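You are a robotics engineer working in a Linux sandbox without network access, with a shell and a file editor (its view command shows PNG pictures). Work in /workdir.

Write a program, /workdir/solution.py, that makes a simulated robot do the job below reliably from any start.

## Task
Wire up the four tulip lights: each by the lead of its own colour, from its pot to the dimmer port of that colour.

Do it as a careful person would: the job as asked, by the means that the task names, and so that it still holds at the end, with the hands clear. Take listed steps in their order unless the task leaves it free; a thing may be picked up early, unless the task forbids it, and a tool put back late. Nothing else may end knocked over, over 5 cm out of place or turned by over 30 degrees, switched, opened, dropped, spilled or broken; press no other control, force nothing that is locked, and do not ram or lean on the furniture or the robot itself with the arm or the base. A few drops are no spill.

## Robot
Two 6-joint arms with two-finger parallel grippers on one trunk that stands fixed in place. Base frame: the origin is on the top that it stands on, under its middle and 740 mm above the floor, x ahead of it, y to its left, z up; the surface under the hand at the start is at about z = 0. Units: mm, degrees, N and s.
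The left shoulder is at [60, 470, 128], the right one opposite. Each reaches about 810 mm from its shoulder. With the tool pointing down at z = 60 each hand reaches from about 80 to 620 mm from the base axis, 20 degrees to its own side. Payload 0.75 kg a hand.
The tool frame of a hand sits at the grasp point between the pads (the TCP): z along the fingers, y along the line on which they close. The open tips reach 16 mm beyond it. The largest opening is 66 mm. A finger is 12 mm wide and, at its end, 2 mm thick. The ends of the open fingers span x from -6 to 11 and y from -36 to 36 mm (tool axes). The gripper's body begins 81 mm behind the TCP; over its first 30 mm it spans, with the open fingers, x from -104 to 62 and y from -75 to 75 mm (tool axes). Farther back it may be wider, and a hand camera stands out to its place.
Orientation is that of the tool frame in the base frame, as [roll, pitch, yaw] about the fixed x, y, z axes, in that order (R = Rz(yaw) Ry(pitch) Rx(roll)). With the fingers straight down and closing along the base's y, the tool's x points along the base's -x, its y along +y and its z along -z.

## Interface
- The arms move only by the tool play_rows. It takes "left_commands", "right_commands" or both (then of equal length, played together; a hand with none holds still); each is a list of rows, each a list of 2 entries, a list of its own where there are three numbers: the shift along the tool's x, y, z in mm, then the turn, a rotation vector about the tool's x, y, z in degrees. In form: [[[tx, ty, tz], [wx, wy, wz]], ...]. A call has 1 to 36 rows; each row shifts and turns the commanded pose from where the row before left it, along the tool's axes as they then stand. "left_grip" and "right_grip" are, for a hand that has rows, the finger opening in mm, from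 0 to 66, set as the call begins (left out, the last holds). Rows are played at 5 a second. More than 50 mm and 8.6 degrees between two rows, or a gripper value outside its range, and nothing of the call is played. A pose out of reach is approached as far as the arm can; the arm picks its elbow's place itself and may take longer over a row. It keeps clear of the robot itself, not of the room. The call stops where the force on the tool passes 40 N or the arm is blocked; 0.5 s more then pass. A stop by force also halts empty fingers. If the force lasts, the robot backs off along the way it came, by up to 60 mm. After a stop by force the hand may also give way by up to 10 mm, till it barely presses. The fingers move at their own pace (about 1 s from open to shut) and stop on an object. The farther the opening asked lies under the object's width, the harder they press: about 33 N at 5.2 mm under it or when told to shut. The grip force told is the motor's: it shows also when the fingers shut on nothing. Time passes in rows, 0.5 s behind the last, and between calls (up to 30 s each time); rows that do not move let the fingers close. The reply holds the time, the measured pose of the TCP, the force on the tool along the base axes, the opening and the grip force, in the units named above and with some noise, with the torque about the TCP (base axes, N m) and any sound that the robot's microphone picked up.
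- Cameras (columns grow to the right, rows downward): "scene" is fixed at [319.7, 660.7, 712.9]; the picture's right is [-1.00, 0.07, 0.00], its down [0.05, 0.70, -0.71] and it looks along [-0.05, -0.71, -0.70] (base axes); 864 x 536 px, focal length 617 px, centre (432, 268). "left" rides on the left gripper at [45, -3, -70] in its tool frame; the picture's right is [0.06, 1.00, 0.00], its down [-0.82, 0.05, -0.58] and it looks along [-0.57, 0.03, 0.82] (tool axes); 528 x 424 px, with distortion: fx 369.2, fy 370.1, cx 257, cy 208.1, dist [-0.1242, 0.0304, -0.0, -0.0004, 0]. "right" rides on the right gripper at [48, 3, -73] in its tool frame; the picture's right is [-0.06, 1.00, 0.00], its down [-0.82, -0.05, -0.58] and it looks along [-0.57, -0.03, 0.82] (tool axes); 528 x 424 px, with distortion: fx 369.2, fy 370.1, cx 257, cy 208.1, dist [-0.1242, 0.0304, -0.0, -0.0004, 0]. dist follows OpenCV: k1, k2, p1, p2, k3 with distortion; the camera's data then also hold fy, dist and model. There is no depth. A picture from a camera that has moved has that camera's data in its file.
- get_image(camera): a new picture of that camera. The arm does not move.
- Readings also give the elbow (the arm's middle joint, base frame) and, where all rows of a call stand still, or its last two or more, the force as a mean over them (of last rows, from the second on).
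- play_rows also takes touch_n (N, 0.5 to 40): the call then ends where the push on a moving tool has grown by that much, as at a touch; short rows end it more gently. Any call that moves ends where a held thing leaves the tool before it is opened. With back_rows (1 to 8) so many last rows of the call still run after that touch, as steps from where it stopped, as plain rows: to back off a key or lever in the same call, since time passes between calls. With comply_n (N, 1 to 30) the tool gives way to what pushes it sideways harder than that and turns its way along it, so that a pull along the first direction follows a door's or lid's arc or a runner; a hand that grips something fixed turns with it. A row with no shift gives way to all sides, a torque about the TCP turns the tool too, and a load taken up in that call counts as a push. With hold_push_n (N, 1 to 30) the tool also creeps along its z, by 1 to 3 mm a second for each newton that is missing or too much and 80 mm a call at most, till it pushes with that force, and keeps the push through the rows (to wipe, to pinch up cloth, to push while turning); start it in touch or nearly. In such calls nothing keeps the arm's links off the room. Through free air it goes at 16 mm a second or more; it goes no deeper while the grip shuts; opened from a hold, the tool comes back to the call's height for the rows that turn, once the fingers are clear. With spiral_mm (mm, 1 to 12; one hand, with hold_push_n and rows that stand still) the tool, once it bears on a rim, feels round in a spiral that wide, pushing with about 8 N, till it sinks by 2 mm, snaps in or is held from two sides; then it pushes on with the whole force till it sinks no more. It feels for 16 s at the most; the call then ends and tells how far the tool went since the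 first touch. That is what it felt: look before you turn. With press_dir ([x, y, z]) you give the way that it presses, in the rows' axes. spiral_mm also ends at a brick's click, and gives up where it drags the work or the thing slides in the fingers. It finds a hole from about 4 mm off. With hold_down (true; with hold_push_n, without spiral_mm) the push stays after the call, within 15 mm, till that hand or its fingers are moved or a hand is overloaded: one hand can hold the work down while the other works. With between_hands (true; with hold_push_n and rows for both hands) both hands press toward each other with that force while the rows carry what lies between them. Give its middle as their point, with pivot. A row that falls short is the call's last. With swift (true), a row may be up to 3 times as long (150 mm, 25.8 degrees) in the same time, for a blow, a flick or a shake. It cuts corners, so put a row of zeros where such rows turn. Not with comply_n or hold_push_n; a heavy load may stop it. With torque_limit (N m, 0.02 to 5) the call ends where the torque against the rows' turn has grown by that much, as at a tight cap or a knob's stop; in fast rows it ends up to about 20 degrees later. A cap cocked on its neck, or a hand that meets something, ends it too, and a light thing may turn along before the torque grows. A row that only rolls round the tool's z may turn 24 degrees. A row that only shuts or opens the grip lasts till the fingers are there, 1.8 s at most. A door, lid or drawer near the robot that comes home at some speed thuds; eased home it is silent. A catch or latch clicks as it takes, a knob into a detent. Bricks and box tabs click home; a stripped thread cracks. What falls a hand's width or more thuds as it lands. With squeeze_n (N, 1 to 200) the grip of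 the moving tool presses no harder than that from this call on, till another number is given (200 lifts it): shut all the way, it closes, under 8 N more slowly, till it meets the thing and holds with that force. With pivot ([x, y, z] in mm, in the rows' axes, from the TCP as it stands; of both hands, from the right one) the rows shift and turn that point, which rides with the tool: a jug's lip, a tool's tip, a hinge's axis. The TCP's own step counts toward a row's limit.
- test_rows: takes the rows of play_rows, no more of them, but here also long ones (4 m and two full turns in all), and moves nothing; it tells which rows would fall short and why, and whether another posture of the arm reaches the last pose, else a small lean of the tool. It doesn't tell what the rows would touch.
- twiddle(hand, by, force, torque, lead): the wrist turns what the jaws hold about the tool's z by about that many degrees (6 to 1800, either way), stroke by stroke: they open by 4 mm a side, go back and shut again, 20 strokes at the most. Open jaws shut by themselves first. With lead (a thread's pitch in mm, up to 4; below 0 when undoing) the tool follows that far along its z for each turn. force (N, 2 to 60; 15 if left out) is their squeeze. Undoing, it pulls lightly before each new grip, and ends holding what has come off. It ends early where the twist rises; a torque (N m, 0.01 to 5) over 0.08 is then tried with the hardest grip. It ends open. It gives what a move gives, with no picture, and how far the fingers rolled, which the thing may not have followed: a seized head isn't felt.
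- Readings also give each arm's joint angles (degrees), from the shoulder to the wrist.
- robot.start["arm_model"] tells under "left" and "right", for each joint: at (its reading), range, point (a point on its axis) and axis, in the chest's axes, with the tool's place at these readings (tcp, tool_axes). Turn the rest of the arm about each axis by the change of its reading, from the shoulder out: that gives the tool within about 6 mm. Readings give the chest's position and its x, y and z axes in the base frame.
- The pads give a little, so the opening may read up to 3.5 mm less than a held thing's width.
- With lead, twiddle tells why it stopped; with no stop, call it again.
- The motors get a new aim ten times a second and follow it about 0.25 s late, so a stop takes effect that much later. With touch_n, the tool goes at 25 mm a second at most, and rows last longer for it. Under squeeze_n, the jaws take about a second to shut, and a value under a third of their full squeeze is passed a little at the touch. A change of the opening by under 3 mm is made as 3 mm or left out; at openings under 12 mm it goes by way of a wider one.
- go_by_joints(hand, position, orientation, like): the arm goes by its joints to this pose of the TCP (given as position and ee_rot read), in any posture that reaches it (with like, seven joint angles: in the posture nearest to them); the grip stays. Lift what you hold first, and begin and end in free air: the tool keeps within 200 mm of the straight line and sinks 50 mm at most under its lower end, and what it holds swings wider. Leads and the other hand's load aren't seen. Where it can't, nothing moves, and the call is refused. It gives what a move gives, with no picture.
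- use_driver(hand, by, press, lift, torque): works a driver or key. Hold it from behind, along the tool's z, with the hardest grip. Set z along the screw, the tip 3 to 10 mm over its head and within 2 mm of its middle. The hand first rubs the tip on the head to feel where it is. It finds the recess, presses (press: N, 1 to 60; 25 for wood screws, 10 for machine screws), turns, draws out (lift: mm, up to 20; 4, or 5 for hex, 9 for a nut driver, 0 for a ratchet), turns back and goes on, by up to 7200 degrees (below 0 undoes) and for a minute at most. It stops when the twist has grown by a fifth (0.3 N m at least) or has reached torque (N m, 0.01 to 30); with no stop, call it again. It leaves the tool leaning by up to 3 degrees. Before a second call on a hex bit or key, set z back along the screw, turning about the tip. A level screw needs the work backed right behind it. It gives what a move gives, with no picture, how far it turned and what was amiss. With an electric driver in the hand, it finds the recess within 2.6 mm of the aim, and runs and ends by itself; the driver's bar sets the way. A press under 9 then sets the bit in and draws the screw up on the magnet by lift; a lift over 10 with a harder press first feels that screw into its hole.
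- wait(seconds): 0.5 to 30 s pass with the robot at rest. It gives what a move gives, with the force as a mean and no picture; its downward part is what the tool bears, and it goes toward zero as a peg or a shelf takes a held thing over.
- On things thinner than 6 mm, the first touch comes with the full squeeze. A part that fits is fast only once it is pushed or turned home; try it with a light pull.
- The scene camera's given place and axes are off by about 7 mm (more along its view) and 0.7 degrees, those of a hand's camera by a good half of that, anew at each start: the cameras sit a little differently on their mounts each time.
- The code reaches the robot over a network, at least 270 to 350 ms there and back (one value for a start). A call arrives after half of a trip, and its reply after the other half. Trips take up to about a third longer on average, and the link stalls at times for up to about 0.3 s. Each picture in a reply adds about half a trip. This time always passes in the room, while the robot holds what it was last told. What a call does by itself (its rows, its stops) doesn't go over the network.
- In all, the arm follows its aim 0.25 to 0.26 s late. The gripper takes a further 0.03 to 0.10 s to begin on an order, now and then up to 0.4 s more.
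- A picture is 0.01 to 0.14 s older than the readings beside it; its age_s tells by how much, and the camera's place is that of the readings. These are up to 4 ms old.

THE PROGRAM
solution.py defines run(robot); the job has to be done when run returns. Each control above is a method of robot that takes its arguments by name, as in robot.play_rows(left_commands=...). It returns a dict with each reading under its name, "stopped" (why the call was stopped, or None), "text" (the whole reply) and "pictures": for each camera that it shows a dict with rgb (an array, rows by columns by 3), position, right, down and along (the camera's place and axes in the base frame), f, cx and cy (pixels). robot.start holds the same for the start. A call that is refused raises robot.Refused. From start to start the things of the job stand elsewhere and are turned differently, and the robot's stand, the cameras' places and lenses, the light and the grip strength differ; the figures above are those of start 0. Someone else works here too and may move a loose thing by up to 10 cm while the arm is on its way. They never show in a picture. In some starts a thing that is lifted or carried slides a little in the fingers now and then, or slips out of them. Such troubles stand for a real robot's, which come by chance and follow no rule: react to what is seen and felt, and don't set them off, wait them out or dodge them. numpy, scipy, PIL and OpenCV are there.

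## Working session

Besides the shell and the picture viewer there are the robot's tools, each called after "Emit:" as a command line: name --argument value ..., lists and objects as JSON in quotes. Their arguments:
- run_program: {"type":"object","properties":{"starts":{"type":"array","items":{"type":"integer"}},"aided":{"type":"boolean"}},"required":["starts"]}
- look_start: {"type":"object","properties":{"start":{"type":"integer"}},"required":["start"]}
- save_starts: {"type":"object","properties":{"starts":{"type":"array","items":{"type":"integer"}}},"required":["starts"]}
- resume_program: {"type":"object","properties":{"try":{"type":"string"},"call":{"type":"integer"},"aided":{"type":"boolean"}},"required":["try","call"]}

Start 0 reads:
time_s: 0.0
left_position: [321.2, 150.4, 250.6]
left_ee_rot: [179.4, -0.5, 179.9]
left_ft_force: [0.4, 0.2, -0.1]
left_torque: [-0.02, 0.01, -0.01]
left_finger_gap: 66.0
left_grasp_force: 0.0
left_joint angles: [50.8, 11.5, 0.0, 70.8, 0.0, 98.5, 50.6]
left_elbow: [135.1, 378.9, 409.9]
right_position: [345.9, -76.9, 250.1]
right_ee_rot: [-179.4, -0.5, -179.9]
right_ft_force: [-0.5, 0.4, -0.5]
right_torque: [0.01, 0.0, -0.01]
right_finger_gap: 66.0
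right_grasp_force: 0.1
right_joint angles: [54.0, 30.6, 0.0, 41.2, 0.1, 109.0, 53.8]
right_elbow: [180.0, -305.3, 356.1]
chest position: [-0.0, -0.2, 127.8]
chest axes: [[1.0, 0.0, 0.0], [0.0, 1.0, 0.0], [0.0, 0.0, 1.0]]
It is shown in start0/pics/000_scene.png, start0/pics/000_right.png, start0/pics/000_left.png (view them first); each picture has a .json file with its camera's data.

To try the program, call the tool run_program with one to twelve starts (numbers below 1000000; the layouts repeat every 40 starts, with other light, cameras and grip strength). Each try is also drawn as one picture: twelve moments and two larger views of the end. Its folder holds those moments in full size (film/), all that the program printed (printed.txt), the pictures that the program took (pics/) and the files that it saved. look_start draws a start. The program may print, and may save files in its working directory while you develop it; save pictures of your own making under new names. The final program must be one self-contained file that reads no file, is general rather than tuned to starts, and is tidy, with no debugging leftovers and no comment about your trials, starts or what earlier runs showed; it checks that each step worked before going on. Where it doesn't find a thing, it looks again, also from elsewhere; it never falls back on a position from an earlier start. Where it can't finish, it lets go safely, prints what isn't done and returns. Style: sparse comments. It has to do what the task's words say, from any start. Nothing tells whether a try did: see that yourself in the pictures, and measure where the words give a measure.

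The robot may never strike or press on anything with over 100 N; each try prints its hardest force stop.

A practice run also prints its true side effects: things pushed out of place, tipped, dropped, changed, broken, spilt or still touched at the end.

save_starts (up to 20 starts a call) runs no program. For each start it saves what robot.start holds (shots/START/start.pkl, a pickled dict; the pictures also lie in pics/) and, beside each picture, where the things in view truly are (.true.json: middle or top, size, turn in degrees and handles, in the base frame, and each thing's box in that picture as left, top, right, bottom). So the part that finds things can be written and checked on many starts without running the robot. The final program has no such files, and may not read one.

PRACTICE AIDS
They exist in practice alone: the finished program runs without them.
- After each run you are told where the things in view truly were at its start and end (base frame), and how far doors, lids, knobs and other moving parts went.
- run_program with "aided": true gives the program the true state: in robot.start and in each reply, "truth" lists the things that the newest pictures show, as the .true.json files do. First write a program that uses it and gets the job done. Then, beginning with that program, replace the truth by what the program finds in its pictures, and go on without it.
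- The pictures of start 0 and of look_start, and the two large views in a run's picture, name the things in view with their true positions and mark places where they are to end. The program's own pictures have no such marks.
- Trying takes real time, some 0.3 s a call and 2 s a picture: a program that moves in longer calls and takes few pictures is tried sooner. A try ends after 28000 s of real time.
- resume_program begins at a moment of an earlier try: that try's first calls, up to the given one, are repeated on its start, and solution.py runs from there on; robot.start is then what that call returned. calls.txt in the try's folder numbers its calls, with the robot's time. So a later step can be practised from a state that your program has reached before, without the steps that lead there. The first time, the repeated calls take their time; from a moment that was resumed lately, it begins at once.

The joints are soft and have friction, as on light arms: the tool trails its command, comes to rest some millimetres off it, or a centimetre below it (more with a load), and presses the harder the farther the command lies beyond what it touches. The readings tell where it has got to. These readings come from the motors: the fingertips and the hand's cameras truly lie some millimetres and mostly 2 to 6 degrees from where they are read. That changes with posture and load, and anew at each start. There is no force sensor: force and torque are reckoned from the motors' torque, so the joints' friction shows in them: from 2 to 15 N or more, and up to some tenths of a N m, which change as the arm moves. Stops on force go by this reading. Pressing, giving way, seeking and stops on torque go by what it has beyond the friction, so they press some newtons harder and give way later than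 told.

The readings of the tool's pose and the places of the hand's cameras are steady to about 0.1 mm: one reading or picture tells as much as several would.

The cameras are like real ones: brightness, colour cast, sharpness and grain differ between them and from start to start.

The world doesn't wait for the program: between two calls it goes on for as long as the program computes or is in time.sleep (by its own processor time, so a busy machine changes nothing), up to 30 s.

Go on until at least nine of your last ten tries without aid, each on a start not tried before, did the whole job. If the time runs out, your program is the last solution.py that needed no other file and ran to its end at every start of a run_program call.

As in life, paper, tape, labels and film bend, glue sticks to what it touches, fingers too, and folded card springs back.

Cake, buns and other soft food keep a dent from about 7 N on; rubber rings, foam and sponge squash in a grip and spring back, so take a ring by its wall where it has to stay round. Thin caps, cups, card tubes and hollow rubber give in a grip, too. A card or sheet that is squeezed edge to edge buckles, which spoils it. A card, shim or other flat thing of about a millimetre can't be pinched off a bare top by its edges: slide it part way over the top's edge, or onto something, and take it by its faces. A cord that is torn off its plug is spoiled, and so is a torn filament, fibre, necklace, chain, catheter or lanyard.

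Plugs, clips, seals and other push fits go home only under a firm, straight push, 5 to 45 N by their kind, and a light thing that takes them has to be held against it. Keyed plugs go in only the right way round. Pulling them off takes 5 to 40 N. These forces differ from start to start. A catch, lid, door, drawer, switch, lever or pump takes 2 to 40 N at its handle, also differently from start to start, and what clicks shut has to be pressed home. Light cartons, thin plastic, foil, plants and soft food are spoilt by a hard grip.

```bash
cd /workdir; ls -laR . | head -50; cat start0/pics/*.json; nproc; free -g; python3 -V; python3 -c "import cv2, scipy, numpy; print(cv2.__version__, scipy.__version__, numpy.__version__)"
```

```text
.:
total 16
drwxr-xr-x  4 agent agent 4096 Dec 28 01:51 .
drwxr-xr-x 22 root  root  4096 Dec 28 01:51 ..
drwxr-xr-x  2 agent agent 4096 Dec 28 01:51 pics
drwxr-xr-x  3 agent agent 4096 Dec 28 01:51 start0

./pics:
total 8
drwxr-xr-x 2 agent agent 4096 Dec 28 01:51 .
drwxr-xr-x 4 agent agent 4096 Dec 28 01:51 ..

./start0:
total 12
drwxr-xr-x 3 agent agent 4096 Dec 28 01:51 .
drwxr-xr-x 4 agent agent 4096 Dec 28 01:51 ..
drwxr-xr-x 2 agent agent 4096 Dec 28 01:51 pics

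./start0/pics:
total 1020
drwxr-xr-x 2 agent agent   4096 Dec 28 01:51 .
drwxr-xr-x 3 agent agent   4096 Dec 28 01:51 ..
-rw-r--r-- 1 agent agent    272 Jan  1  1970 000_left.json
-rw-r--r-- 1 agent agent 239493 Jan  1  1970 000_left.png
-rw-r--r-- 1 agent agent    273 Jan  1  1970 000_right.json
-rw-r--r-- 1 agent agent 233795 Jan  1  1970 000_right.png
-rw-r--r-- 1 agent agent    193 Jan  1  1970 000_scene.json
-rw-r--r-- 1 agent agent 541414 Jan  1  1970 000_scene.png
{"position": [276.2, 147.1, 320.3], "right": [-0.0569, 0.9983, 0.0098], "down": [0.8216, 0.0412, 0.5686], "along": [0.5672, 0.0404, -0.8226], "f": 369.2, "cx": 257.0, "cy": 208.1, "fy": 370.1, "dist": [-0.1242, 0.0304, -0.0, -0.0004, 0], "model": "radial", "age_s": 0.046}{"position": [298.8, -73.6, 323.4], "right": [0.059, 0.9982, -0.0125], "down": [0.8216, -0.0414, 0.5686], "along": [0.5671, -0.0439, -0.8225], "f": 369.2, "cx": 257.0, "cy": 208.1, "fy": 370.1, "dist": [-0.1242, 0.0304, -0.0, -0.0004, 0], "model": "radial", "age_s": 0.048}{"position": [319.7, 660.7, 712.9], "right": [-0.9973, 0.0738, 0.0], "down": [0.052, 0.7031, -0.7092], "along": [-0.0524, -0.7072, -0.705], "f": 617.0, "cx": 432.0, "cy": 268.0, "age_s": 0.033}2
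               total        used        free      shared  buff/cache   available
Mem:               3           0           3           0           0           3
Swap:              0           0           0
Python 3.13.15
4.12.0 1.16.1 2.3.5
```

View /workdir/start0/pics/000_scene.png

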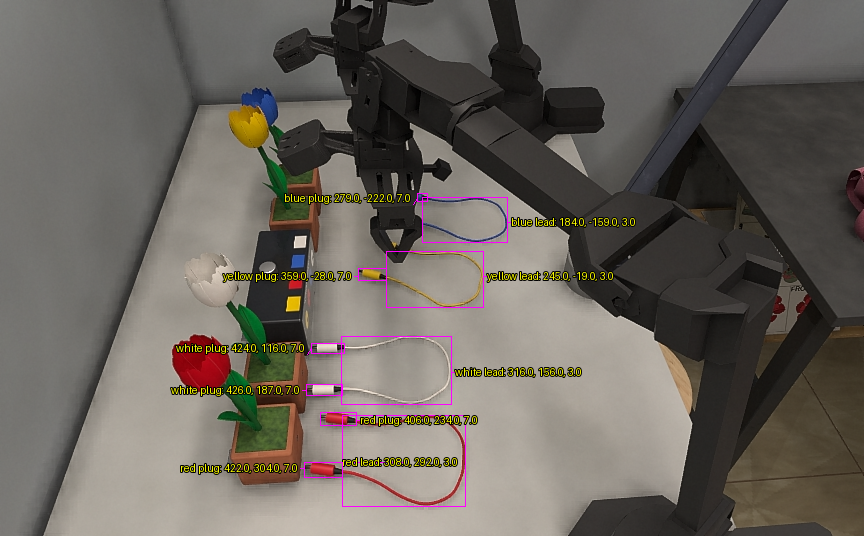

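View /workdir/start0/pics/000_right.png

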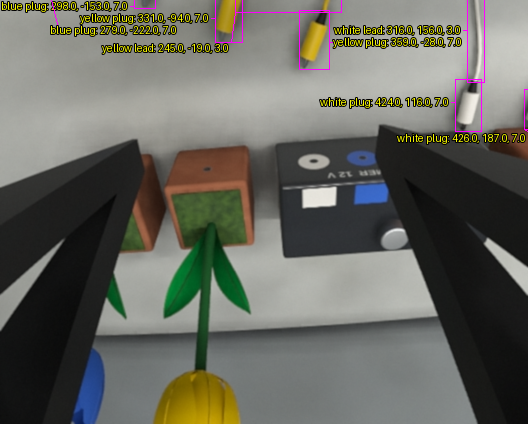

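View /workdir/start0/pics/000_left.png

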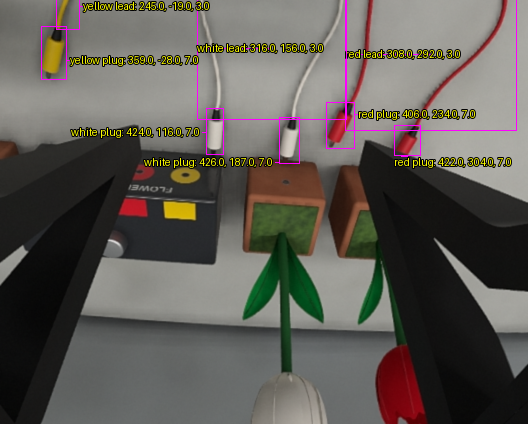

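Emit:
save_starts --starts '[0,1,2,3,4,5,6,7,8,9,10,11,12,13,14,15,16,17,18,19]'

```text
shots/0: start.pkl, pics/000_scene.true.json, pics/000_right.true.json, pics/000_left.true.json
shots/1: start.pkl, pics/000_scene.true.json, pics/000_right.true.json, pics/000_left.true.json
shots/2: start.pkl, pics/000_scene.true.json, pics/000_right.true.json, pics/000_left.true.json
shots/3: start.pkl, pics/000_scene.true.json, pics/000_right.true.json, pics/000_left.true.json
shots/4: start.pkl, pics/000_scene.true.json, pics/000_right.true.json, pics/000_left.true.json
shots/5: start.pkl, pics/000_scene.true.json, pics/000_right.true.json, pics/000_left.true.json
shots/6: start.pkl, pics/000_scene.true.json, pics/000_right.true.json, pics/000_left.true.json
shots/7: start.pkl, pics/000_scene.true.json, pics/000_right.true.json, pics/000_left.true.json
shots/8: start.pkl, pics/000_scene.true.json, pics/000_right.true.json, pics/000_left.true.json
shots/9: start.pkl, pics/000_scene.true.json, pics/000_right.true.json, pics/000_left.true.json
shots/10: start.pkl, pics/000_scene.true.json, pics/000_right.true.json, pics/000_left.true.json
shots/11: start.pkl, pics/000_scene.true.json, pics/000_right.true.json, pics/000_left.true.json
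shots/12: start.pkl, pics/000_scene.true.json, pics/000_right.true.json, pics/000_left.true.json
shots/13: start.pkl, pics/000_scene.true.json, pics/000_right.true.json, pics/000_left.true.json
shots/14: start.pkl, pics/000_scene.true.json, pics/000_right.true.json, pics/000_left.true.json
shots/15: start.pkl, pics/000_scene.true.json, pics/000_right.true.json, pics/000_left.true.json
shots/16: start.pkl, pics/000_scene.true.json, pics/000_right.true.json, pics/000_left.true.json
shots/17: start.pkl, pics/000_scene.true.json, pics/000_right.true.json, pics/000_left.true.json
shots/18: start.pkl, pics/000_scene.true.json, pics/000_right.true.json, pics/000_left.true.json
shots/19: start.pkl, pics/000_scene.true.json, pics/000_right.true.json, pics/000_left.true.json
```

Emit:
look_start --start 1

```text
time_s: 0.0
left_position: [316.2, 160.3, 251.2]
left_ee_rot: [179.5, -0.4, 179.9]
left_ft_force: [-1.1, 0.2, -0.5]
left_torque: [0.04, 0.02, 0.0]
left_finger_gap: 66.0
left_grasp_force: 0.1
left_joint angles: [50.4, 9.2, 0.0, 73.9, 0.0, 97.6, 50.3]
left_elbow: [128.0, 388.0, 415.2]
right_position: [338.9, -103.4, 250.1]
right_ee_rot: [-179.4, -0.5, -179.9]
right_ft_force: [0.9, -0.6, 0.2]
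right_torque: [-0.01, 0.0, 0.0]
right_finger_gap: 66.0
right_grasp_force: 0.1
right_joint angles: [52.7, 22.8, 0.0, 54.0, 0.0, 104.0, 52.6]
right_elbow: [164.0, -334.1, 381.0]
chest position: [0.1, -0.1, 128.0]
chest axes: [[1.0, 0.0, 0.0], [0.0, 1.0, 0.0], [0.0, 0.0, 1.0]]
pictures: runs/002_start1/pics/000_scene.png, runs/002_start1/pics/000_right.png, runs/002_start1/pics/000_left.png
```

Emit:
save_starts --starts '[20,21,22,23,24,25,26,27,28,29,30,31,32,33,34,35,36,37,38,39]'

```text
shots/20: start.pkl, pics/000_scene.true.json, pics/000_right.true.json, pics/000_left.true.json
shots/21: start.pkl, pics/000_scene.true.json, pics/000_right.true.json, pics/000_left.true.json
shots/22: start.pkl, pics/000_scene.true.json, pics/000_right.true.json, pics/000_left.true.json
shots/23: start.pkl, pics/000_scene.true.json, pics/000_right.true.json, pics/000_left.true.json
shots/24: start.pkl, pics/000_scene.true.json, pics/000_right.true.json, pics/000_left.true.json
shots/25: start.pkl, pics/000_scene.true.json, pics/000_right.true.json, pics/000_left.true.json
shots/26: start.pkl, pics/000_scene.true.json, pics/000_right.true.json, pics/000_left.true.json
shots/27: start.pkl, pics/000_scene.true.json, pics/000_right.true.json, pics/000_left.true.json
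shots/28: start.pkl, pics/000_scene.true.json, pics/000_right.true.json, pics/000_left.true.json
shots/29: start.pkl, pics/000_scene.true.json, pics/000_right.true.json, pics/000_left.true.json
shots/30: start.pkl, pics/000_scene.true.json, pics/000_right.true.json, pics/000_left.true.json
shots/31: start.pkl, pics/000_scene.true.json, pics/000_right.true.json, pics/000_left.true.json
shots/32: start.pkl, pics/000_scene.true.json, pics/000_right.true.json, pics/000_left.true.json
shots/33: start.pkl, pics/000_scene.true.json, pics/000_right.true.json, pics/000_left.true.json
shots/34: start.pkl, pics/000_scene.true.json, pics/000_right.true.json, pics/000_left.true.json
shots/35: start.pkl, pics/000_scene.true.json, pics/000_right.true.json, pics/000_left.true.json
shots/36: start.pkl, pics/000_scene.true.json, pics/000_right.true.json, pics/000_left.true.json
shots/37: start.pkl, pics/000_scene.true.json, pics/000_right.true.json, pics/000_left.true.json
shots/38: start.pkl, pics/000_scene.true.json, pics/000_right.true.json, pics/000_left.true.json
shots/39: start.pkl, pics/000_scene.true.json, pics/000_right.true.json, pics/000_left.true.json
```

```bash
cd /workdir; ls -R shots/0; for c in scene left right; do python3 -m json.tool --compact shots/0/pics/000_$c.true.json; echo; done; python3 -c "
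import pickle
d=pickle.load(open('shots/0/start.pkl','rb'))
for k,v in d.items():
    if k=='pictures':
        for c,p in v.items(): print(c,{a:(b if a!='rgb' else b.shape) for a,b in p.items()})
    else: print(k,':',v)
"
```

```text
shots/0:
pics
start.pkl

shots/0/pics:
000_left.json
000_left.png
000_left.true.json
000_right.json
000_right.png
000_right.true.json
000_scene.json
000_scene.png
000_scene.true.json
{"time_s":0.0,"things":[{"name":"red lead","centre":[308.0,292.0,3.0],"corners":[[254.0,256.0,2.0],[385.0,238.0,7.0],[401.0,308.0,7.0],[269.0,346.0,2.0]],"top_z":7.0,"box":[342,415,465,506]},{"name":"red plug","centre":[422.0,304.0,7.0],"size":[14.0,14.0,48.0],"yaw":-102.0,"tilt":90,"foot_top_z":[0.0,14.0],"box":[304,462,342,477]},{"name":"red plug","centre":[406.0,234.0,7.0],"size":[14.0,14.0,48.0],"yaw":-102.0,"tilt":90,"foot_top_z":[0.0,14.0],"box":[320,412,356,425]},{"name":"white lead","centre":[316.0,156.0,3.0],"corners":[[265.0,118.0,2.0],[402.0,117.0,7.0],[405.0,188.0,7.0],[264.0,195.0,2.0]],"top_z":7.0,"box":[341,336,451,404]},{"name":"white plug","centre":[426.0,187.0,7.0],"size":[14.0,14.0,48.0],"yaw":-92.0,"tilt":90,"foot_top_z":[0.0,14.0],"box":[306,384,342,395]},{"name":"white plug","centre":[424.0,116.0,7.0],"size":[14.0,14.0,48.0],"yaw":-92.0,"tilt":90,"foot_top_z":[0.0,14.0],"box":[311,343,344,353]},{"name":"yellow lead","centre":[245.0,-19.0,3.0],"corners":[[185.0,-41.0,2.0],[311.0,-86.0,7.0],[339.0,-19.0,7.0],[216.0,40.0,2.0]],"top_z":7.0,"box":[386,251,483,307]},{"name":"yellow plug","centre":[359.0,-28.0,7.0],"size":[14.0,14.0,48.0],"yaw":-112.0,"tilt":90,"foot_top_z":[0.0,14.0],"box":[358,268,386,280]},{"name":"yellow plug","centre":[331.0,-94.0,7.0],"size":[14.0,14.0,48.0],"yaw":-112.0,"tilt":90,"foot_top_z":[0.0,14.0]},{"name":"blue lead","centre":[184.0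,-159.0,3.0],"corners":[[128.0,-192.0,2.0],[258.0,-217.0,7.0],[277.0,-148.0,7.0],[142.0,-110.0,2.0]],"top_z":7.0,"box":[422,197,507,242]},{"name":"blue plug","centre":[298.0,-153.0,7.0],"size":[14.0,14.0,48.0],"yaw":-105.0,"tilt":90,"foot_top_z":[0.0,14.0]},{"name":"blue plug","centre":[279.0,-222.0,7.0],"size":[14.0,14.0,48.0],"yaw":-105.0,"tilt":90,"foot_top_z":[0.0,14.0],"box":[417,193,427,201]}]}

{"time_s":0.0,"things":[{"name":"red lead","centre":[308.0,292.0,3.0],"corners":[[254.0,256.0,2.0],[385.0,238.0,7.0],[401.0,308.0,7.0],[269.0,346.0,2.0]],"top_z":7.0,"box":[345,-24,516,130]},{"name":"red plug","centre":[422.0,304.0,7.0],"size":[14.0,14.0,48.0],"yaw":-102.0,"tilt":90,"foot_top_z":[0.0,14.0],"box":[394,125,420,155]},{"name":"red plug","centre":[406.0,234.0,7.0],"size":[14.0,14.0,48.0],"yaw":-102.0,"tilt":90,"foot_top_z":[0.0,14.0],"box":[326,102,354,148]},{"name":"white lead","centre":[316.0,156.0,3.0],"corners":[[265.0,118.0,2.0],[402.0,117.0,7.0],[405.0,188.0,7.0],[264.0,195.0,2.0]],"top_z":7.0,"box":[197,-25,346,119]},{"name":"white plug","centre":[426.0,187.0,7.0],"size":[14.0,14.0,48.0],"yaw":-92.0,"tilt":90,"foot_top_z":[0.0,14.0],"box":[279,117,299,163]},{"name":"white plug","centre":[424.0,116.0,7.0],"size":[14.0,14.0,48.0],"yaw":-92.0,"tilt":90,"foot_top_z":[0.0,14.0],"box":[206,108,223,154]},{"name":"yellow lead","centre":[245.0,-19.0,3.0],"corners":[[185.0,-41.0,2.0],[311.0,-86.0,7.0],[339.0,-19.0,7.0],[216.0,40.0,2.0]],"top_z":7.0,"box":[56,-19,79,29]},{"name":"yellow plug","centre":[359.0,-28.0,7.0],"size":[14.0,14.0,48.0],"yaw":-112.0,"tilt":90,"foot_top_z":[0.0,14.0],"box":[41,26,66,79]},{"name":"yellow plug","centre":[331.0,-94.0,7.0],"size":[14.0,14.0,48.0],"yaw":-112.0,"tilt":90,"foot_top_z":[0.0,14.0]},{"name":"blue lead","centre":[184.0,-159.0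,3.0],"corners":[[128.0,-192.0,2.0],[258.0,-217.0,7.0],[277.0,-148.0,7.0],[142.0,-110.0,2.0]],"top_z":7.0},{"name":"blue plug","centre":[298.0,-153.0,7.0],"size":[14.0,14.0,48.0],"yaw":-105.0,"tilt":90,"foot_top_z":[0.0,14.0]},{"name":"blue plug","centre":[279.0,-222.0,7.0],"size":[14.0,14.0,48.0],"yaw":-105.0,"tilt":90,"foot_top_z":[0.0,14.0]}]}

{"time_s":0.0,"things":[{"name":"red lead","centre":[308.0,292.0,3.0],"corners":[[254.0,256.0,2.0],[385.0,238.0,7.0],[401.0,308.0,7.0],[269.0,346.0,2.0]],"top_z":7.0},{"name":"red plug","centre":[422.0,304.0,7.0],"size":[14.0,14.0,48.0],"yaw":-102.0,"tilt":90,"foot_top_z":[0.0,14.0]},{"name":"red plug","centre":[406.0,234.0,7.0],"size":[14.0,14.0,48.0],"yaw":-102.0,"tilt":90,"foot_top_z":[0.0,14.0]},{"name":"white lead","centre":[316.0,156.0,3.0],"corners":[[265.0,118.0,2.0],[402.0,117.0,7.0],[405.0,188.0,7.0],[264.0,195.0,2.0]],"top_z":7.0,"box":[467,-17,484,82]},{"name":"white plug","centre":[426.0,187.0,7.0],"size":[14.0,14.0,48.0],"yaw":-92.0,"tilt":90,"foot_top_z":[0.0,14.0],"box":[524,89,538,129]},{"name":"white plug","centre":[424.0,116.0,7.0],"size":[14.0,14.0,48.0],"yaw":-92.0,"tilt":90,"foot_top_z":[0.0,14.0],"box":[455,79,481,131]},{"name":"yellow lead","centre":[245.0,-19.0,3.0],"corners":[[185.0,-41.0,2.0],[311.0,-86.0,7.0],[339.0,-19.0,7.0],[216.0,40.0,2.0]],"top_z":7.0,"box":[235,-25,341,12]},{"name":"yellow plug","centre":[359.0,-28.0,7.0],"size":[14.0,14.0,48.0],"yaw":-112.0,"tilt":90,"foot_top_z":[0.0,14.0],"box":[299,10,329,69]},{"name":"yellow plug","centre":[331.0,-94.0,7.0],"size":[14.0,14.0,48.0],"yaw":-112.0,"tilt":90,"foot_top_z":[0.0,14.0],"box":[215,-21,242,42]},{"name":"blue lead","centre":[184.0,-159.0,3.0],"corners":[[128.0,-192.0,2.0],[258.0,-217.0,7.0],[277.0,-148.0,7.0],[142.0,-110.0,2.0]],"top_z":7.0},{"name":"blue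 plug","centre":[298.0,-153.0,7.0],"size":[14.0,14.0,48.0],"yaw":-105.0,"tilt":90,"foot_top_z":[0.0,14.0],"box":[134,-23,155,8]},{"name":"blue plug","centre":[279.0,-222.0,7.0],"size":[14.0,14.0,48.0],"yaw":-105.0,"tilt":90,"foot_top_z":[0.0,14.0],"box":[50,-18,64,-5]}]}

stopped : None
text : time_s: 0.0
left_position: [321.2, 150.4, 250.6]
left_ee_rot: [179.4, -0.5, 179.9]
left_ft_force: [0.4, 0.2, -0.1]
left_torque: [-0.02, 0.01, -0.01]
left_finger_gap: 66.0
left_grasp_force: 0.0
left_joint angles: [50.8, 11.5, 0.0, 70.8, 0.0, 98.5, 50.6]
left_elbow: [135.1, 378.9, 409.9]
right_position: [345.9, -76.9, 250.1]
right_ee_rot: [-179.4, -0.5, -179.9]
right_ft_force: [-0.5, 0.4, -0.5]
right_torque: [0.01, 0.0, -0.01]
right_finger_gap: 66.0
right_grasp_force: 0.1
right_joint angles: [54.0, 30.6, 0.0, 41.2, 0.1, 109.0, 53.8]
right_elbow: [180.0, -305.3, 356.1]
chest position: [-0.0, -0.2, 127.8]
chest axes: [[1.0, 0.0, 0.0], [0.0, 1.0, 0.0], [0.0, 0.0, 1.0]]
time_s : 0.0
left_position : [321.2, 150.4, 250.6]
left_ee_rot : [179.4, -0.5, 179.9]
left_ft_force : [0.4, 0.2, -0.1]
left_torque : [-0.02, 0.01, -0.01]
left_finger_gap : 66.0
left_grasp_force : 0.0
left_joint angles : [50.8, 11.5, 0.0, 70.8, 0.0, 98.5, 50.6]
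left_elbow : [135.1, 378.9, 409.9]
right_position : [345.9, -76.9, 250.1]
right_ee_rot : [-179.4, -0.5, -179.9]
right_ft_force : [-0.5, 0.4, -0.5]
right_torque : [0.01, 0.0, -0.01]
right_finger_gap : 66.0
right_grasp_force : 0.1
right_joint angles : [54.0, 30.6, 0.0, 41.2, 0.1, 109.0, 53.8]
right_elbow : [180.0, -305.3, 356.1]
chest position : [-0.0, -0.2, 127.8]
chest axes : [[1.0, 0.0, 0.0], [0.0, 1.0, 0.0], [0.0, 0.0, 1.0]]
scene {'position': array([319.7, 660.7, 712.9]), 'right': array([-0.9973,  0.0738,  0.    ]), 'down': array([ 0.052 ,  0.7031, -0.7092]), 'along': array([-0.0524, -0.7072, -0.705 ]), 'f': 617.0, 'cx': 432.0, 'cy': 268.0, 'age_s': 0.033, 'rgb': (536, 864, 3)}
right {'position': array([298.8, -73.6, 323.4]), 'right': array([ 0.059 ,  0.9982, -0.0125]), 'down': array([ 0.8216, -0.0414,  0.5686]), 'along': array([ 0.5671, -0.0439, -0.8225]), 'f': 369.2, 'cx': 257.0, 'cy': 208.1, 'fy': 370.1, 'dist': array([-0.1242,  0.0304, -0.    , -0.0004,  0.    ]), 'model': 'radial', 'age_s': 0.048, 'rgb': (424, 528, 3)}
left {'position': array([276.2, 147.1, 320.3]), 'right': array([-0.0569,  0.9983,  0.0098]), 'down': array([0.8216, 0.0412, 0.5686]), 'along': array([ 0.5672,  0.0404, -0.8226]), 'f': 369.2, 'cx': 257.0, 'cy': 208.1, 'fy': 370.1, 'dist': array([-0.1242,  0.0304, -0.    , -0.0004,  0.    ]), 'model': 'radial', 'age_s': 0.046, 'rgb': (424, 528, 3)}
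arm_model : {'left': {'at': [50.76, 11.48, 0.0, 70.84, 0.0, 98.5, 50.62], 'range': [[-175.0, 175.0], [-104.0, 70.0], [0.0, 0.0], [2.0, 178.0], [-175.0, 175.0], [-105.0, 126.0], [-175.0, 175.0]], 'point': [[60.0, 470.0, -48.0], [60.0, 470.0, 0.0], [60.0, 470.0, 0.0], [134.7, 378.6, 282.2], [260.1, 225.1, 308.9], [322.7, 148.3, 322.3], [321.8, 149.5, 217.6]], 'axis': [[0.0, 0.0, -1.0], [0.7745, 0.6326, 0.0], [0.0, 0.0, 0.0], [0.7745, 0.6326, 0.0], [-0.6269, 0.7676, -0.1337], [0.7745, 0.6326, 0.0], [0.0091, -0.011, 0.9999]], 'slides': [False, False, False, False, False, False, False], 'tcp': [321.0, 150.5, 122.6], 'tool_axes': [[-1.0, 0.0015, 0.0083], [0.0016, 0.9999, 0.011], [-0.0083, 0.011, -0.9999]]}, 'right': {'at': [53.96, 30.58, 0.0, 41.21, 0.08, 109.02, 53.82], 'range': [[-175.0, 175.0], [-104.0, 70.0], [0.0, 0.0], [2.0, 178.0], [-175.0, 175.0], [-105.0, 126.0], [-175.0, 175.0]], 'point': [[60.0, -470.0, -48.0], [60.0, -470.0, 0.0], [60.0, -470.0, 0.0], [180.0, -305.2, 228.0], [291.7, -151.6, 290.6], [347.6, -74.8, 321.8], [346.7, -75.9, 217.1]], 'axis': [[0.0, 0.0, 1.0], [-0.8086, 0.5884, 0.0], [0.0, 0.0, 0.0], [-0.8086, 0.5884, 0.0], [0.5589, 0.768, 0.3127], [-0.8088, 0.5881, 0.0013], [-0.0093, -0.0105, -0.9999]], 'slides': [False, False, False, False, False, False, False], 'tcp': [345.9, -76.9, 122.1], 'tool_axes': [[-1.0, -0.002, 0.0085], [-0.002, 0.9999, -0.0105], [-0.0085, -0.0105, -0.9999]]}}
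```

View /workdir/runs/002_start1/pics/000_scene.png

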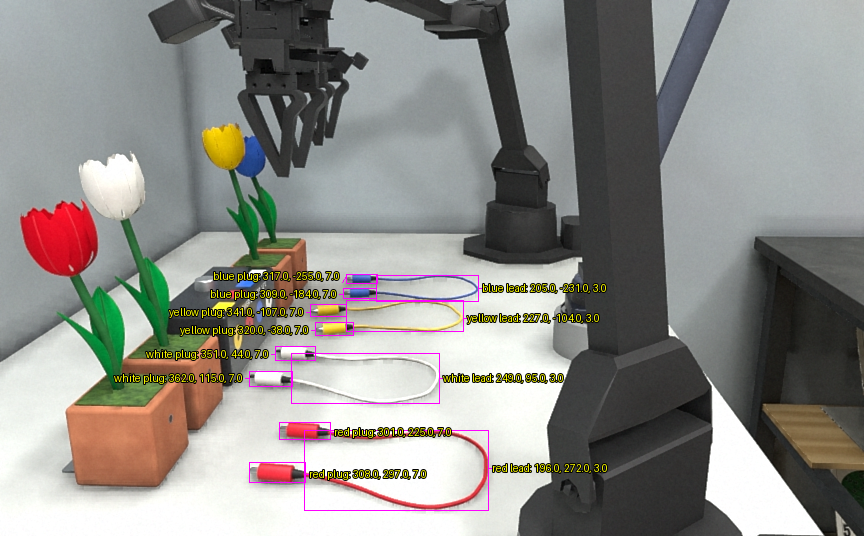

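```bash
cd /workdir; mkdir -p tmp; cat > mont.py <<'E'
import cv2, numpy as np
for k in range(5):
    ims=[]
    for s in range(k*8,k*8+8):
        im=cv2.imread(f'shots/{s}/pics/000_scene.png')
        im=cv2.resize(im,(864,536))
        cv2.putText(im,str(s),(10,30),0,1,(0,255,255),2)
        ims.append(im)
    m=np.vstack([np.hstack(ims[i:i+2]) for i in range(0,8,2)])
    cv2.imwrite(f'tmp/m{k}.jpg',m,[1,90])
E
python3 mont.py; python3 - <<'E'
import pickle, json, numpy as np
np.set_printoptions(precision=2,suppress=True,linewidth=200)
for s in range(40):
    d=pickle.load(open(f'/workdir/shots/{s}/start.pkl','rb'))
    p=d['pictures']
    print(s,p['scene']['position'],p['scene']['along'],p['scene']['f'],p['scene']['rgb'].shape,p['left']['f'],p['right']['f'],d['left_position'],d['right_position'],d['arm_model']['left']['point'][1],d['chest position'])
E
```

```text
0 [319.7 660.7 712.9] [-0.05 -0.71 -0.7 ] 617.0 (536, 864, 3) 369.2 369.2 [321.2, 150.4, 250.6] [345.9, -76.9, 250.1] [60.0, 470.0, 0.0] [-0.0, -0.2, 127.8]
1 [153.6 814.7 332.3] [ 0.05 -0.96 -0.27] 736.3 (536, 864, 3) 369.2 369.2 [316.2, 160.3, 251.2] [338.9, -103.4, 250.1] [60.0, 470.0, 0.0] [0.1, -0.1, 128.0]
2 [231.  766.9 329.2] [-0.01 -0.97 -0.25] 736.3 (536, 864, 3) 369.2 369.2 [330.4, 129.5, 250.7] [324.7, -140.8, 251.1] [60.0, 470.0, 0.0] [-0.1, -0.1, 128.2]
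3 [ 561.6 -374.7  826.6] [-0.37  0.41 -0.83] 567.0 (536, 864, 3) 369.2 369.2 [313.8, 165.4, 251.8] [341.4, -94.1, 250.1] [60.0, 470.0, 0.0] [-0.1, -0.1, 127.9]
4 [-85.6 -75.4 981.7] [ 0.34  0.12 -0.93] 552.4 (536, 864, 3) 369.2 369.2 [351.7, 227.4, 251.8] [345.1, -79.7, 250.4] [60.0, 470.0, 0.0] [-0.1, 0.0, 128.1]
5 [159.3 760.7 325.1] [ 0.03 -0.97 -0.25] 736.3 (536, 864, 3) 369.2 369.2 [331.7, 124.8, 250.7] [307.8, -175.0, 252.0] [60.0, 470.0, 0.0] [-0.1, -0.1, 128.0]
6 [407.3 939.3 921. ] [-0.11 -0.74 -0.66] 736.3 (536, 864, 3) 369.2 369.2 [340.3, 99.6, 249.7] [315.1, -162.0, 293.6] [60.0, 470.0, 0.0] [0.1, 0.1, 127.9]
7 [284.1 729.5 620.7] [-0.03 -0.8  -0.6 ] 636.9 (536, 864, 3) 369.2 369.2 [312.9, 166.9, 251.4] [346.7, -74.2, 249.8] [60.0, 470.0, 0.0] [-0.1, 0.0, 128.0]
8 [567.7 381.2 806.7] [-0.43 -0.41 -0.8 ] 583.2 (536, 864, 3) 369.2 369.2 [342.9, 92.0, 249.7] [299.9, -188.5, 251.6] [60.0, 470.0, 0.0] [-0.0, -0.1, 128.2]
9 [-191.9 -380.2  799.6] [ 0.46  0.47 -0.76] 615.5 (536, 864, 3) 369.2 369.2 [277.4, 86.9, 284.6] [350.6, -227.7, 251.5] [60.0, 470.0, 0.0] [0.0, -0.0, 127.9]
10 [494.7 626.4 591.4] [-0.18 -0.79 -0.58] 651.4 (536, 864, 3) 369.2 369.2 [342.9, 90.3, 250.4] [310.4, -170.2, 251.3] [60.0, 470.0, 0.0] [0.1, -0.0, 128.1]
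11 [608.  347.2 847.9] [-0.41 -0.37 -0.83] 580.0 (536, 864, 3) 369.2 369.2 [332.8, 121.5, 250.4] [328.0, -132.3, 250.8] [60.0, 470.0, 0.0] [-0.0, 0.0, 128.1]
12 [-533.3  573.9  971.6] [ 0.58 -0.5  -0.64] 736.3 (536, 864, 3) 369.2 369.2 [319.1, 154.1, 251.6] [347.7, -69.1, 249.8] [60.0, 470.0, 0.0] [-0.2, -0.0, 128.2]
13 [501.6 862.1 902.4] [-0.27 -0.71 -0.66] 736.3 (536, 864, 3) 369.2 369.2 [342.8, 91.4, 249.9] [316.2, -159.7, 252.2] [60.0, 470.0, 0.0] [-0.0, 0.0, 128.0]
14 [-423.5 -460.2  584.7] [ 0.7   0.54 -0.48] 721.7 (536, 864, 3) 369.2 369.2 [289.3, 20.6, 250.1] [271.9, -227.3, 314.3] [60.0, 470.0, 0.0] [-0.1, -0.0, 128.0]
15 [388.5 918.5 925.4] [-0.1  -0.73 -0.68] 736.3 (536, 864, 3) 369.2 369.2 [316.2, 160.0, 251.3] [340.2, -99.8, 249.9] [60.0, 470.0, 0.0] [0.1, -0.2, 128.0]
16 [137.2 771.1 322.3] [ 0.06 -0.97 -0.25] 736.3 (536, 864, 3) 369.2 369.2 [334.5, 117.1, 250.7] [351.3, -227.6, 251.9] [60.0, 470.0, 0.0] [0.0, 0.0, 128.1]
17 [545.7 515.  684.7] [-0.32 -0.65 -0.69] 654.1 (536, 864, 3) 369.2 369.2 [347.5, 71.9, 249.9] [282.4, -213.7, 307.5] [60.0, 470.0, 0.0] [-0.2, 0.2, 128.1]
18 [-437.6 -271.6  834.6] [ 0.68  0.26 -0.69] 736.3 (536, 864, 3) 369.2 369.2 [300.5, 470.4, 325.5] [280.2, -311.5, 364.4] [60.0, 470.0, 0.0] [0.1, 0.1, 128.1]
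19 [ 594.4  771.4 1075.3] [-0.25 -0.57 -0.78] 736.3 (536, 864, 3) 369.2 369.2 [317.6, 157.5, 251.1] [332.7, -121.0, 250.6] [60.0, 470.0, 0.0] [-0.0, 0.0, 127.9]
20 [-332.6  453.6  606. ] [ 0.64 -0.56 -0.52] 667.0 (536, 864, 3) 369.2 369.2 [347.4, 232.5, 252.1] [343.6, -86.2, 249.6] [60.0, 470.0, 0.0] [-0.1, -0.2, 127.9]
21 [105.2 813.9 327.2] [ 0.05 -0.97 -0.24] 736.3 (536, 864, 3) 369.2 369.2 [317.5, 158.7, 285.8] [343.3, -88.6, 249.5] [60.0, 470.0, 0.0] [0.0, 0.2, 127.8]
22 [ 445.3 -537.9  852.5] [-0.17  0.52 -0.84] 552.3 (536, 864, 3) 369.2 369.2 [343.2, 88.4, 250.1] [302.8, -184.4, 284.1] [60.0, 470.0, 0.0] [-0.1, 0.2, 127.9]
23 [343.4 705.1 592. ] [-0.09 -0.81 -0.58] 638.0 (536, 864, 3) 369.2 369.2 [322.0, 149.2, 250.5] [347.1, -72.3, 250.4] [60.0, 470.0, 0.0] [0.1, -0.0, 128.0]
24 [425.9 623.  632.7] [-0.15 -0.76 -0.63] 662.5 (536, 864, 3) 369.2 369.2 [339.7, 101.7, 250.6] [326.2, -138.9, 251.2] [60.0, 470.0, 0.0] [0.1, -0.3, 128.0]
25 [361.8 610.5 668.8] [-0.17 -0.73 -0.66] 638.6 (536, 864, 3) 369.2 369.2 [337.6, 108.7, 250.2] [352.2, -225.4, 252.1] [60.0, 470.0, 0.0] [0.2, -0.2, 128.1]
26 [-247.   519.4  591.6] [ 0.6  -0.58 -0.55] 736.3 (536, 864, 3) 369.2 369.2 [279.5, 78.3, 289.7] [329.5, -130.9, 250.6] [60.0, 470.0, 0.0] [-0.0, 0.1, 127.9]
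27 [-380.  -343.3  882.3] [ 0.62  0.29 -0.73] 736.3 (536, 864, 3) 369.2 369.2 [395.7, 470.6, 246.8] [376.5, -430.6, 252.7] [60.0, 470.0, 0.0] [-0.0, -0.0, 127.9]
28 [395.9 593.6 640.2] [-0.26 -0.73 -0.63] 681.1 (536, 864, 3) 369.2 369.2 [350.4, 57.1, 249.7] [374.3, -281.9, 252.0] [60.0, 470.0, 0.0] [-0.0, 0.1, 128.0]
29 [-358.1 -450.   687.1] [ 0.59  0.54 -0.6 ] 666.7 (536, 864, 3) 369.2 369.2 [344.1, 85.3, 249.8] [302.5, -184.2, 251.6] [60.0, 470.0, 0.0] [0.0, 0.1, 128.1]
30 [473.  413.3 828.8] [-0.27 -0.5  -0.82] 611.3 (536, 864, 3) 369.2 369.2 [289.3, 27.4, 249.4] [349.8, -300.0, 290.6] [60.0, 470.0, 0.0] [-0.2, 0.1, 127.9]
31 [ 455.4  828.7 1004.1] [-0.15 -0.66 -0.74] 736.3 (536, 864, 3) 369.2 369.2 [312.9, 167.1, 251.5] [338.1, -106.3, 250.3] [60.0, 470.0, 0.0] [0.0, -0.0, 128.1]
32 [345.7 635.1 673.5] [-0.14 -0.72 -0.68] 648.0 (536, 864, 3) 369.2 369.2 [280.5, 74.7, 283.6] [302.9, -184.0, 251.7] [60.0, 470.0, 0.0] [0.0, -0.0, 128.0]
33 [ 204.2 1310.9 1033.7] [ 0.03 -0.82 -0.57] 736.3 (536, 864, 3) 369.2 369.2 [325.9, 139.8, 250.3] [322.5, -146.8, 251.0] [60.0, 470.0, 0.0] [0.0, -0.1, 128.1]
34 [ 560.5  963.4 1356.8] [-0.23 -0.61 -0.76] 736.3 (536, 864, 3) 369.2 369.2 [289.1, 26.2, 249.7] [340.0, -243.5, 252.2] [60.0, 470.0, 0.0] [0.1, -0.1, 128.0]
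35 [ 562.4 -375.6  832.9] [-0.28  0.47 -0.83] 576.9 (536, 864, 3) 369.2 369.2 [318.8, 154.0, 251.0] [273.0, -97.5, 289.0] [60.0, 470.0, 0.0] [-0.1, 0.3, 127.8]
36 [-236.4 -513.3  646.7] [ 0.61  0.57 -0.56] 698.9 (536, 864, 3) 369.2 369.2 [270.1, 107.0, 286.2] [300.9, -186.9, 275.6] [60.0, 470.0, 0.0] [-0.1, 0.0, 127.9]
37 [379.8 653.4 631.8] [-0.15 -0.77 -0.62] 667.4 (536, 864, 3) 369.2 369.2 [323.4, 144.8, 250.8] [305.8, -179.5, 251.7] [60.0, 470.0, 0.0] [-0.2, 0.0, 128.0]
38 [-122.6  385.   839.2] [ 0.34 -0.47 -0.82] 613.6 (536, 864, 3) 369.2 369.2 [320.4, 151.1, 250.8] [331.0, -127.1, 251.1] [60.0, 470.0, 0.0] [-0.1, -0.0, 127.8]
39 [-177.1 -341.7  854.3] [ 0.44  0.38 -0.82] 606.6 (536, 864, 3) 369.2 369.2 [287.8, 38.2, 249.8] [315.6, -274.6, 331.8] [60.0, 470.0, 0.0] [-0.2, 0.1, 128.0]
```

View /workdir/tmp/m0.jpg

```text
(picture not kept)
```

```bash
cd /workdir; cat > mont.py <<'E'
import cv2, numpy as np
for k in range(2):
    ims=[]
    for s in range(8+k*16,24+k*16):
        im=cv2.imread(f'shots/{s}/pics/000_scene.png')
        im=cv2.resize(im,(480,298),interpolation=cv2.INTER_AREA)
        cv2.putText(im,str(s),(10,30),0,1,(0,255,255),2)
        ims.append(im)
    m=np.vstack([np.hstack(ims[i:i+4]) for i in range(0,16,4)])
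    cv2.imwrite(f'tmp/m{k}.jpg',m,[1,90])
E
python3 mont.py; python3 - <<'E'
import pickle, json, numpy as np
for s in range(40):
    T={}
    for c in ['scene','left','right']:
        for t in json.load(open(f'/workdir/shots/{s}/pics/000_{c}.true.json'))['things']:
            T[(t['name'],tuple(t['centre']))]=t
    print(s,' '.join(f"{t['name'][0]}({t['centre'][0]:.0f},{t['centre'][1]:.0f},{t['centre'][2]:.0f}|{t['yaw']+90:.0f})" if 'plug' in t['name'] else ('' if 'lead' in t['name'] else t['name']) for t in T.values()))
E
```

```text
0  r(422,304,7|-12) r(406,234,7|-12)  w(426,187,7|-2) w(424,116,7|-2)  y(359,-28,7|-22) y(331,-94,7|-22)  b(298,-153,7|-15) b(279,-222,7|-15)
1  r(308,297,7|-5) r(301,225,7|-5)  w(362,115,7|-8) w(351,44,7|-8)  y(320,-38,7|17) y(341,-107,7|17)  b(309,-184,7|6) b(317,-255,7|6)
2  r(257,204,7|4) r(262,133,7|4)  w(357,54,7|-9) w(346,-17,7|-9)  y(260,-27,7|11) y(273,-97,7|10)  b(261,-197,7|26) b(292,-262,7|26)
3  r(397,323,7|7) r(406,252,7|7)  w(366,135,7|8) w(376,64,7|8)  y(326,18,7|-9) y(317,-50,7|-12)  b(402,-67,7|-16) b(382,-136,7|-16)
4  r(348,313,7|-36) r(306,255,7|-36)  w(320,155,7|-22) w(293,90,7|-23)  y(380,76,7|-33) y(341,15,7|-33)  b(351,-215,7|-15) b(333,-284,7|-15)
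5  r(353,201,7|-22) r(326,135,7|-22)  w(309,62,7|-20) w(285,-5,7|-20)  y(345,-99,7|-30) y(309,-161,7|-30)  b(219,-201,7|30) b(255,-263,7|30)
6  r(393,301,7|10) r(405,230,7|10)  w(418,68,7|-27) w(386,4,7|-27)  y(355,-54,7|-25) y(325,-119,7|-25)  b(399,-121,7|24) b(428,-186,7|24)
7  r(364,300,7|7) r(373,229,7|7)  w(341,99,7|-12) w(326,28,7|-12)  y(304,-29,7|15) y(322,-98,7|15)  b(293,-145,7|4) b(298,-216,7|3)
8  r(365,223,7|-21) r(339,156,7|-21)  w(267,64,7|9) w(277,-7,7|9)  y(322,-89,7|26) y(354,-154,7|24)  b(356,-223,7|10) b(368,-295,7|9)
9  r(326,264,7|-13) r(310,194,7|-13)  w(319,57,7|0) w(319,-15,7|0)  y(340,-59,7|-23) y(311,-126,7|-23)  b(270,-176,7|-15) b(252,-245,7|-15)
10  r(335,201,7|-14) r(316,131,7|-14)  w(420,101,7|-25) w(389,36,7|-25)  y(359,-105,7|7) y(368,-176,7|7)  b(419,-246,7|-36) b(378,-303,7|-36)
11  r(343,243,7|-6) r(335,172,7|-6)  w(391,105,7|21) w(390,23,7|10)  y(369,-71,7|-21) y(371,-158,7|-22)  b(449,-223,7|-21) b(422,-290,7|-22)
12  r(280,309,7|35) r(321,250,7|35)  w(307,157,7|-9) w(302,85,7|-7)  y(296,121,7|-4) y(288,50,7|-6)  b(203,-164,7|-1) b(202,-236,7|-1)
13  r(333,247,7|-1) r(331,176,7|-1)  w(319,49,7|18) w(341,-20,7|18)  y(328,-91,7|17) y(347,-160,7|18)  b(300,-166,7|22) b(289,-239,7|19)
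14  r(203,182,7|-13) r(187,112,7|-13)  w(248,-4,7|19) w(259,-75,7|17)  y(314,-118,7|4) y(319,-190,7|2)  b(211,-159,7|-2) b(190,-250,7|-17)
15  r(398,305,7|-5) r(392,234,7|-5)  w(338,106,7|-9) w(327,35,7|-9)  y(396,-46,7|-7) y(387,-118,7|-5)  b(404,-191,7|-35) b(363,-249,7|-35)
16  r(270,231,7|23) r(298,165,7|23)  w(372,159,7|-10) w(359,89,7|-10)  y(347,-70,7|24) y(376,-135,7|24)  b(317,-205,7|22) b(344,-272,7|22)
17  r(327,160,7|-22) r(301,93,7|-22)  w(366,81,7|16) w(386,12,7|16)  y(384,-155,7|-8) y(374,-226,7|-8)  b(385,-287,7|-6) b(377,-358,7|-6)
18  r(338,181,7|-24) r(309,115,7|-24)  w(264,4,7|27) w(297,-60,7|27)  y(210,-59,7|15) y(229,-128,7|15)  b(287,-205,7|10) b(299,-275,7|10)
19  r(421,345,7|-31) r(384,283,7|-31)  w(361,147,7|-13) w(345,77,7|-13)  y(344,32,7|11) y(357,-38,7|11)  b(383,-211,7|-24) b(354,-277,7|-24)
20  r(206,197,7|1) r(207,126,7|0)  w(308,143,7|-11) w(294,72,7|-11)  y(299,22,7|-11) y(285,-49,7|-11)  b(365,-179,7|-18) b(343,-248,7|-18)
21  r(316,264,7|-1) r(315,193,7|-1)  w(247,179,7|-6) w(240,108,7|-6)  y(253,22,7|12) y(267,-48,7|12)  b(202,-118,7|6) b(210,-190,7|6)
22  r(403,231,7|14) r(421,162,7|14)  w(373,17,7|1) w(374,-55,7|1)  y(415,-142,7|-17) y(394,-211,7|-17)  b(417,-288,7|-28) b(383,-351,7|-28)
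23  r(302,284,7|0) r(302,212,7|0)  w(259,111,7|14) w(276,41,7|14)  y(305,-28,7|10) y(317,-99,7|10)  b(269,-171,7|-20) b(248,-240,7|-18)
24  r(306,216,7|-24) r(277,150,7|-24)  w(360,143,7|5) w(367,72,7|5)  y(426,-52,7|-2) y(424,-124,7|-2)  b(333,-211,7|27) b(365,-275,7|27)
25  r(206,142,7|15) r(225,73,7|15)  w(313,51,7|-10) w(300,-19,7|-10)  y(364,-100,7|0) y(363,-172,7|0)  b(235,-178,7|-19) b(212,-246,7|-19)
26  r(226,237,7|37) r(269,180,7|37)  w(342,72,7|3) w(346,1,7|3)  y(332,-104,7|-17) y(311,-173,7|-17)  b(378,-210,7|-37) b(335,-267,7|-37)
27  r(246,177,7|7) r(254,106,7|7)  w(222,-51,7|4) w(228,-122,7|4)  y(325,-199,7|-26) y(294,-263,7|-26)  b(188,-218,7|-1) b(186,-290,7|-1)
28  r(329,151,7|3) r(332,79,7|3)  w(279,16,7|-12) w(264,-54,7|-12)  y(352,15,7|21) y(378,-52,7|21)  b(341,-279,7|32) b(379,-340,7|32)
29  r(245,126,7|-10) r(233,55,7|-10)  w(318,45,7|3) w(322,-26,7|3)  y(253,-80,7|5) y(259,-151,7|5)  b(264,-248,7|7) b(273,-319,7|7)
30  r(295,186,7|-4) r(290,114,7|-4)  w(381,75,7|19) w(404,7,7|19)  y(418,-129,7|-13) y(402,-199,7|-13)  b(408,-292,7|9) b(419,-363,7|9)
31  r(278,246,7|41) r(350,199,7|29)  w(329,113,7|-28) w(303,45,7|-29)  y(391,42,7|-31) y(355,-20,7|-31)  b(424,-141,7|-20) b(399,-208,7|-20)
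32  r(286,264,7|23) r(313,197,7|22)  w(364,104,7|-29) w(329,41,7|-29)  y(333,-63,7|-8) y(319,-133,7|-8)  b(337,-214,7|-28) b(302,-276,7|-30)
33  r(334,233,7|-35) r(294,174,7|-35)  w(401,129,7|1) w(395,58,7|-2)  y(426,-34,7|-27) y(393,-97,7|-27)  b(390,-251,7|12) b(405,-321,7|12)
34  r(304,222,7|17) r(324,153,7|17)  w(284,39,7|29) w(334,-22,7|32)  y(318,-86,7|-13) y(290,-143,7|-17)  b(360,-321,7|1) b(361,-393,7|1)
35  r(338,321,7|32) r(376,261,7|32)  w(445,236,7|-19) w(422,168,7|-19)  y(353,-40,7|-7) y(312,-97,7|-14)  b(384,-195,7|-18) b(359,-246,7|-19)
36  r(291,206,7|-11) r(272,138,7|-13)  w(290,73,7|-25) w(258,9,7|-27)  y(302,-42,7|-8) y(290,-112,7|-11)  b(272,-174,7|-23) b(247,-242,7|-24)
37  r(255,247,7|-8) r(244,176,7|-9)  w(346,174,7|0) w(346,103,7|0)  y(341,24,7|27) y(373,-40,7|27)  b(252,-178,7|8) b(262,-249,7|8)
38  r(214,182,7|-8) r(204,111,7|-8)  w(321,106,7|-3) w(317,34,7|-3)  y(284,-13,7|8) y(294,-84,7|8)  b(354,-150,7|4) b(359,-221,7|4)
39  r(305,204,7|-29) r(270,141,7|-29)  w(353,109,7|5) w(360,38,7|5)  y(297,-154,7|3) y(301,-225,7|3)  b(217,-155,7|6) b(224,-227,7|6)
```

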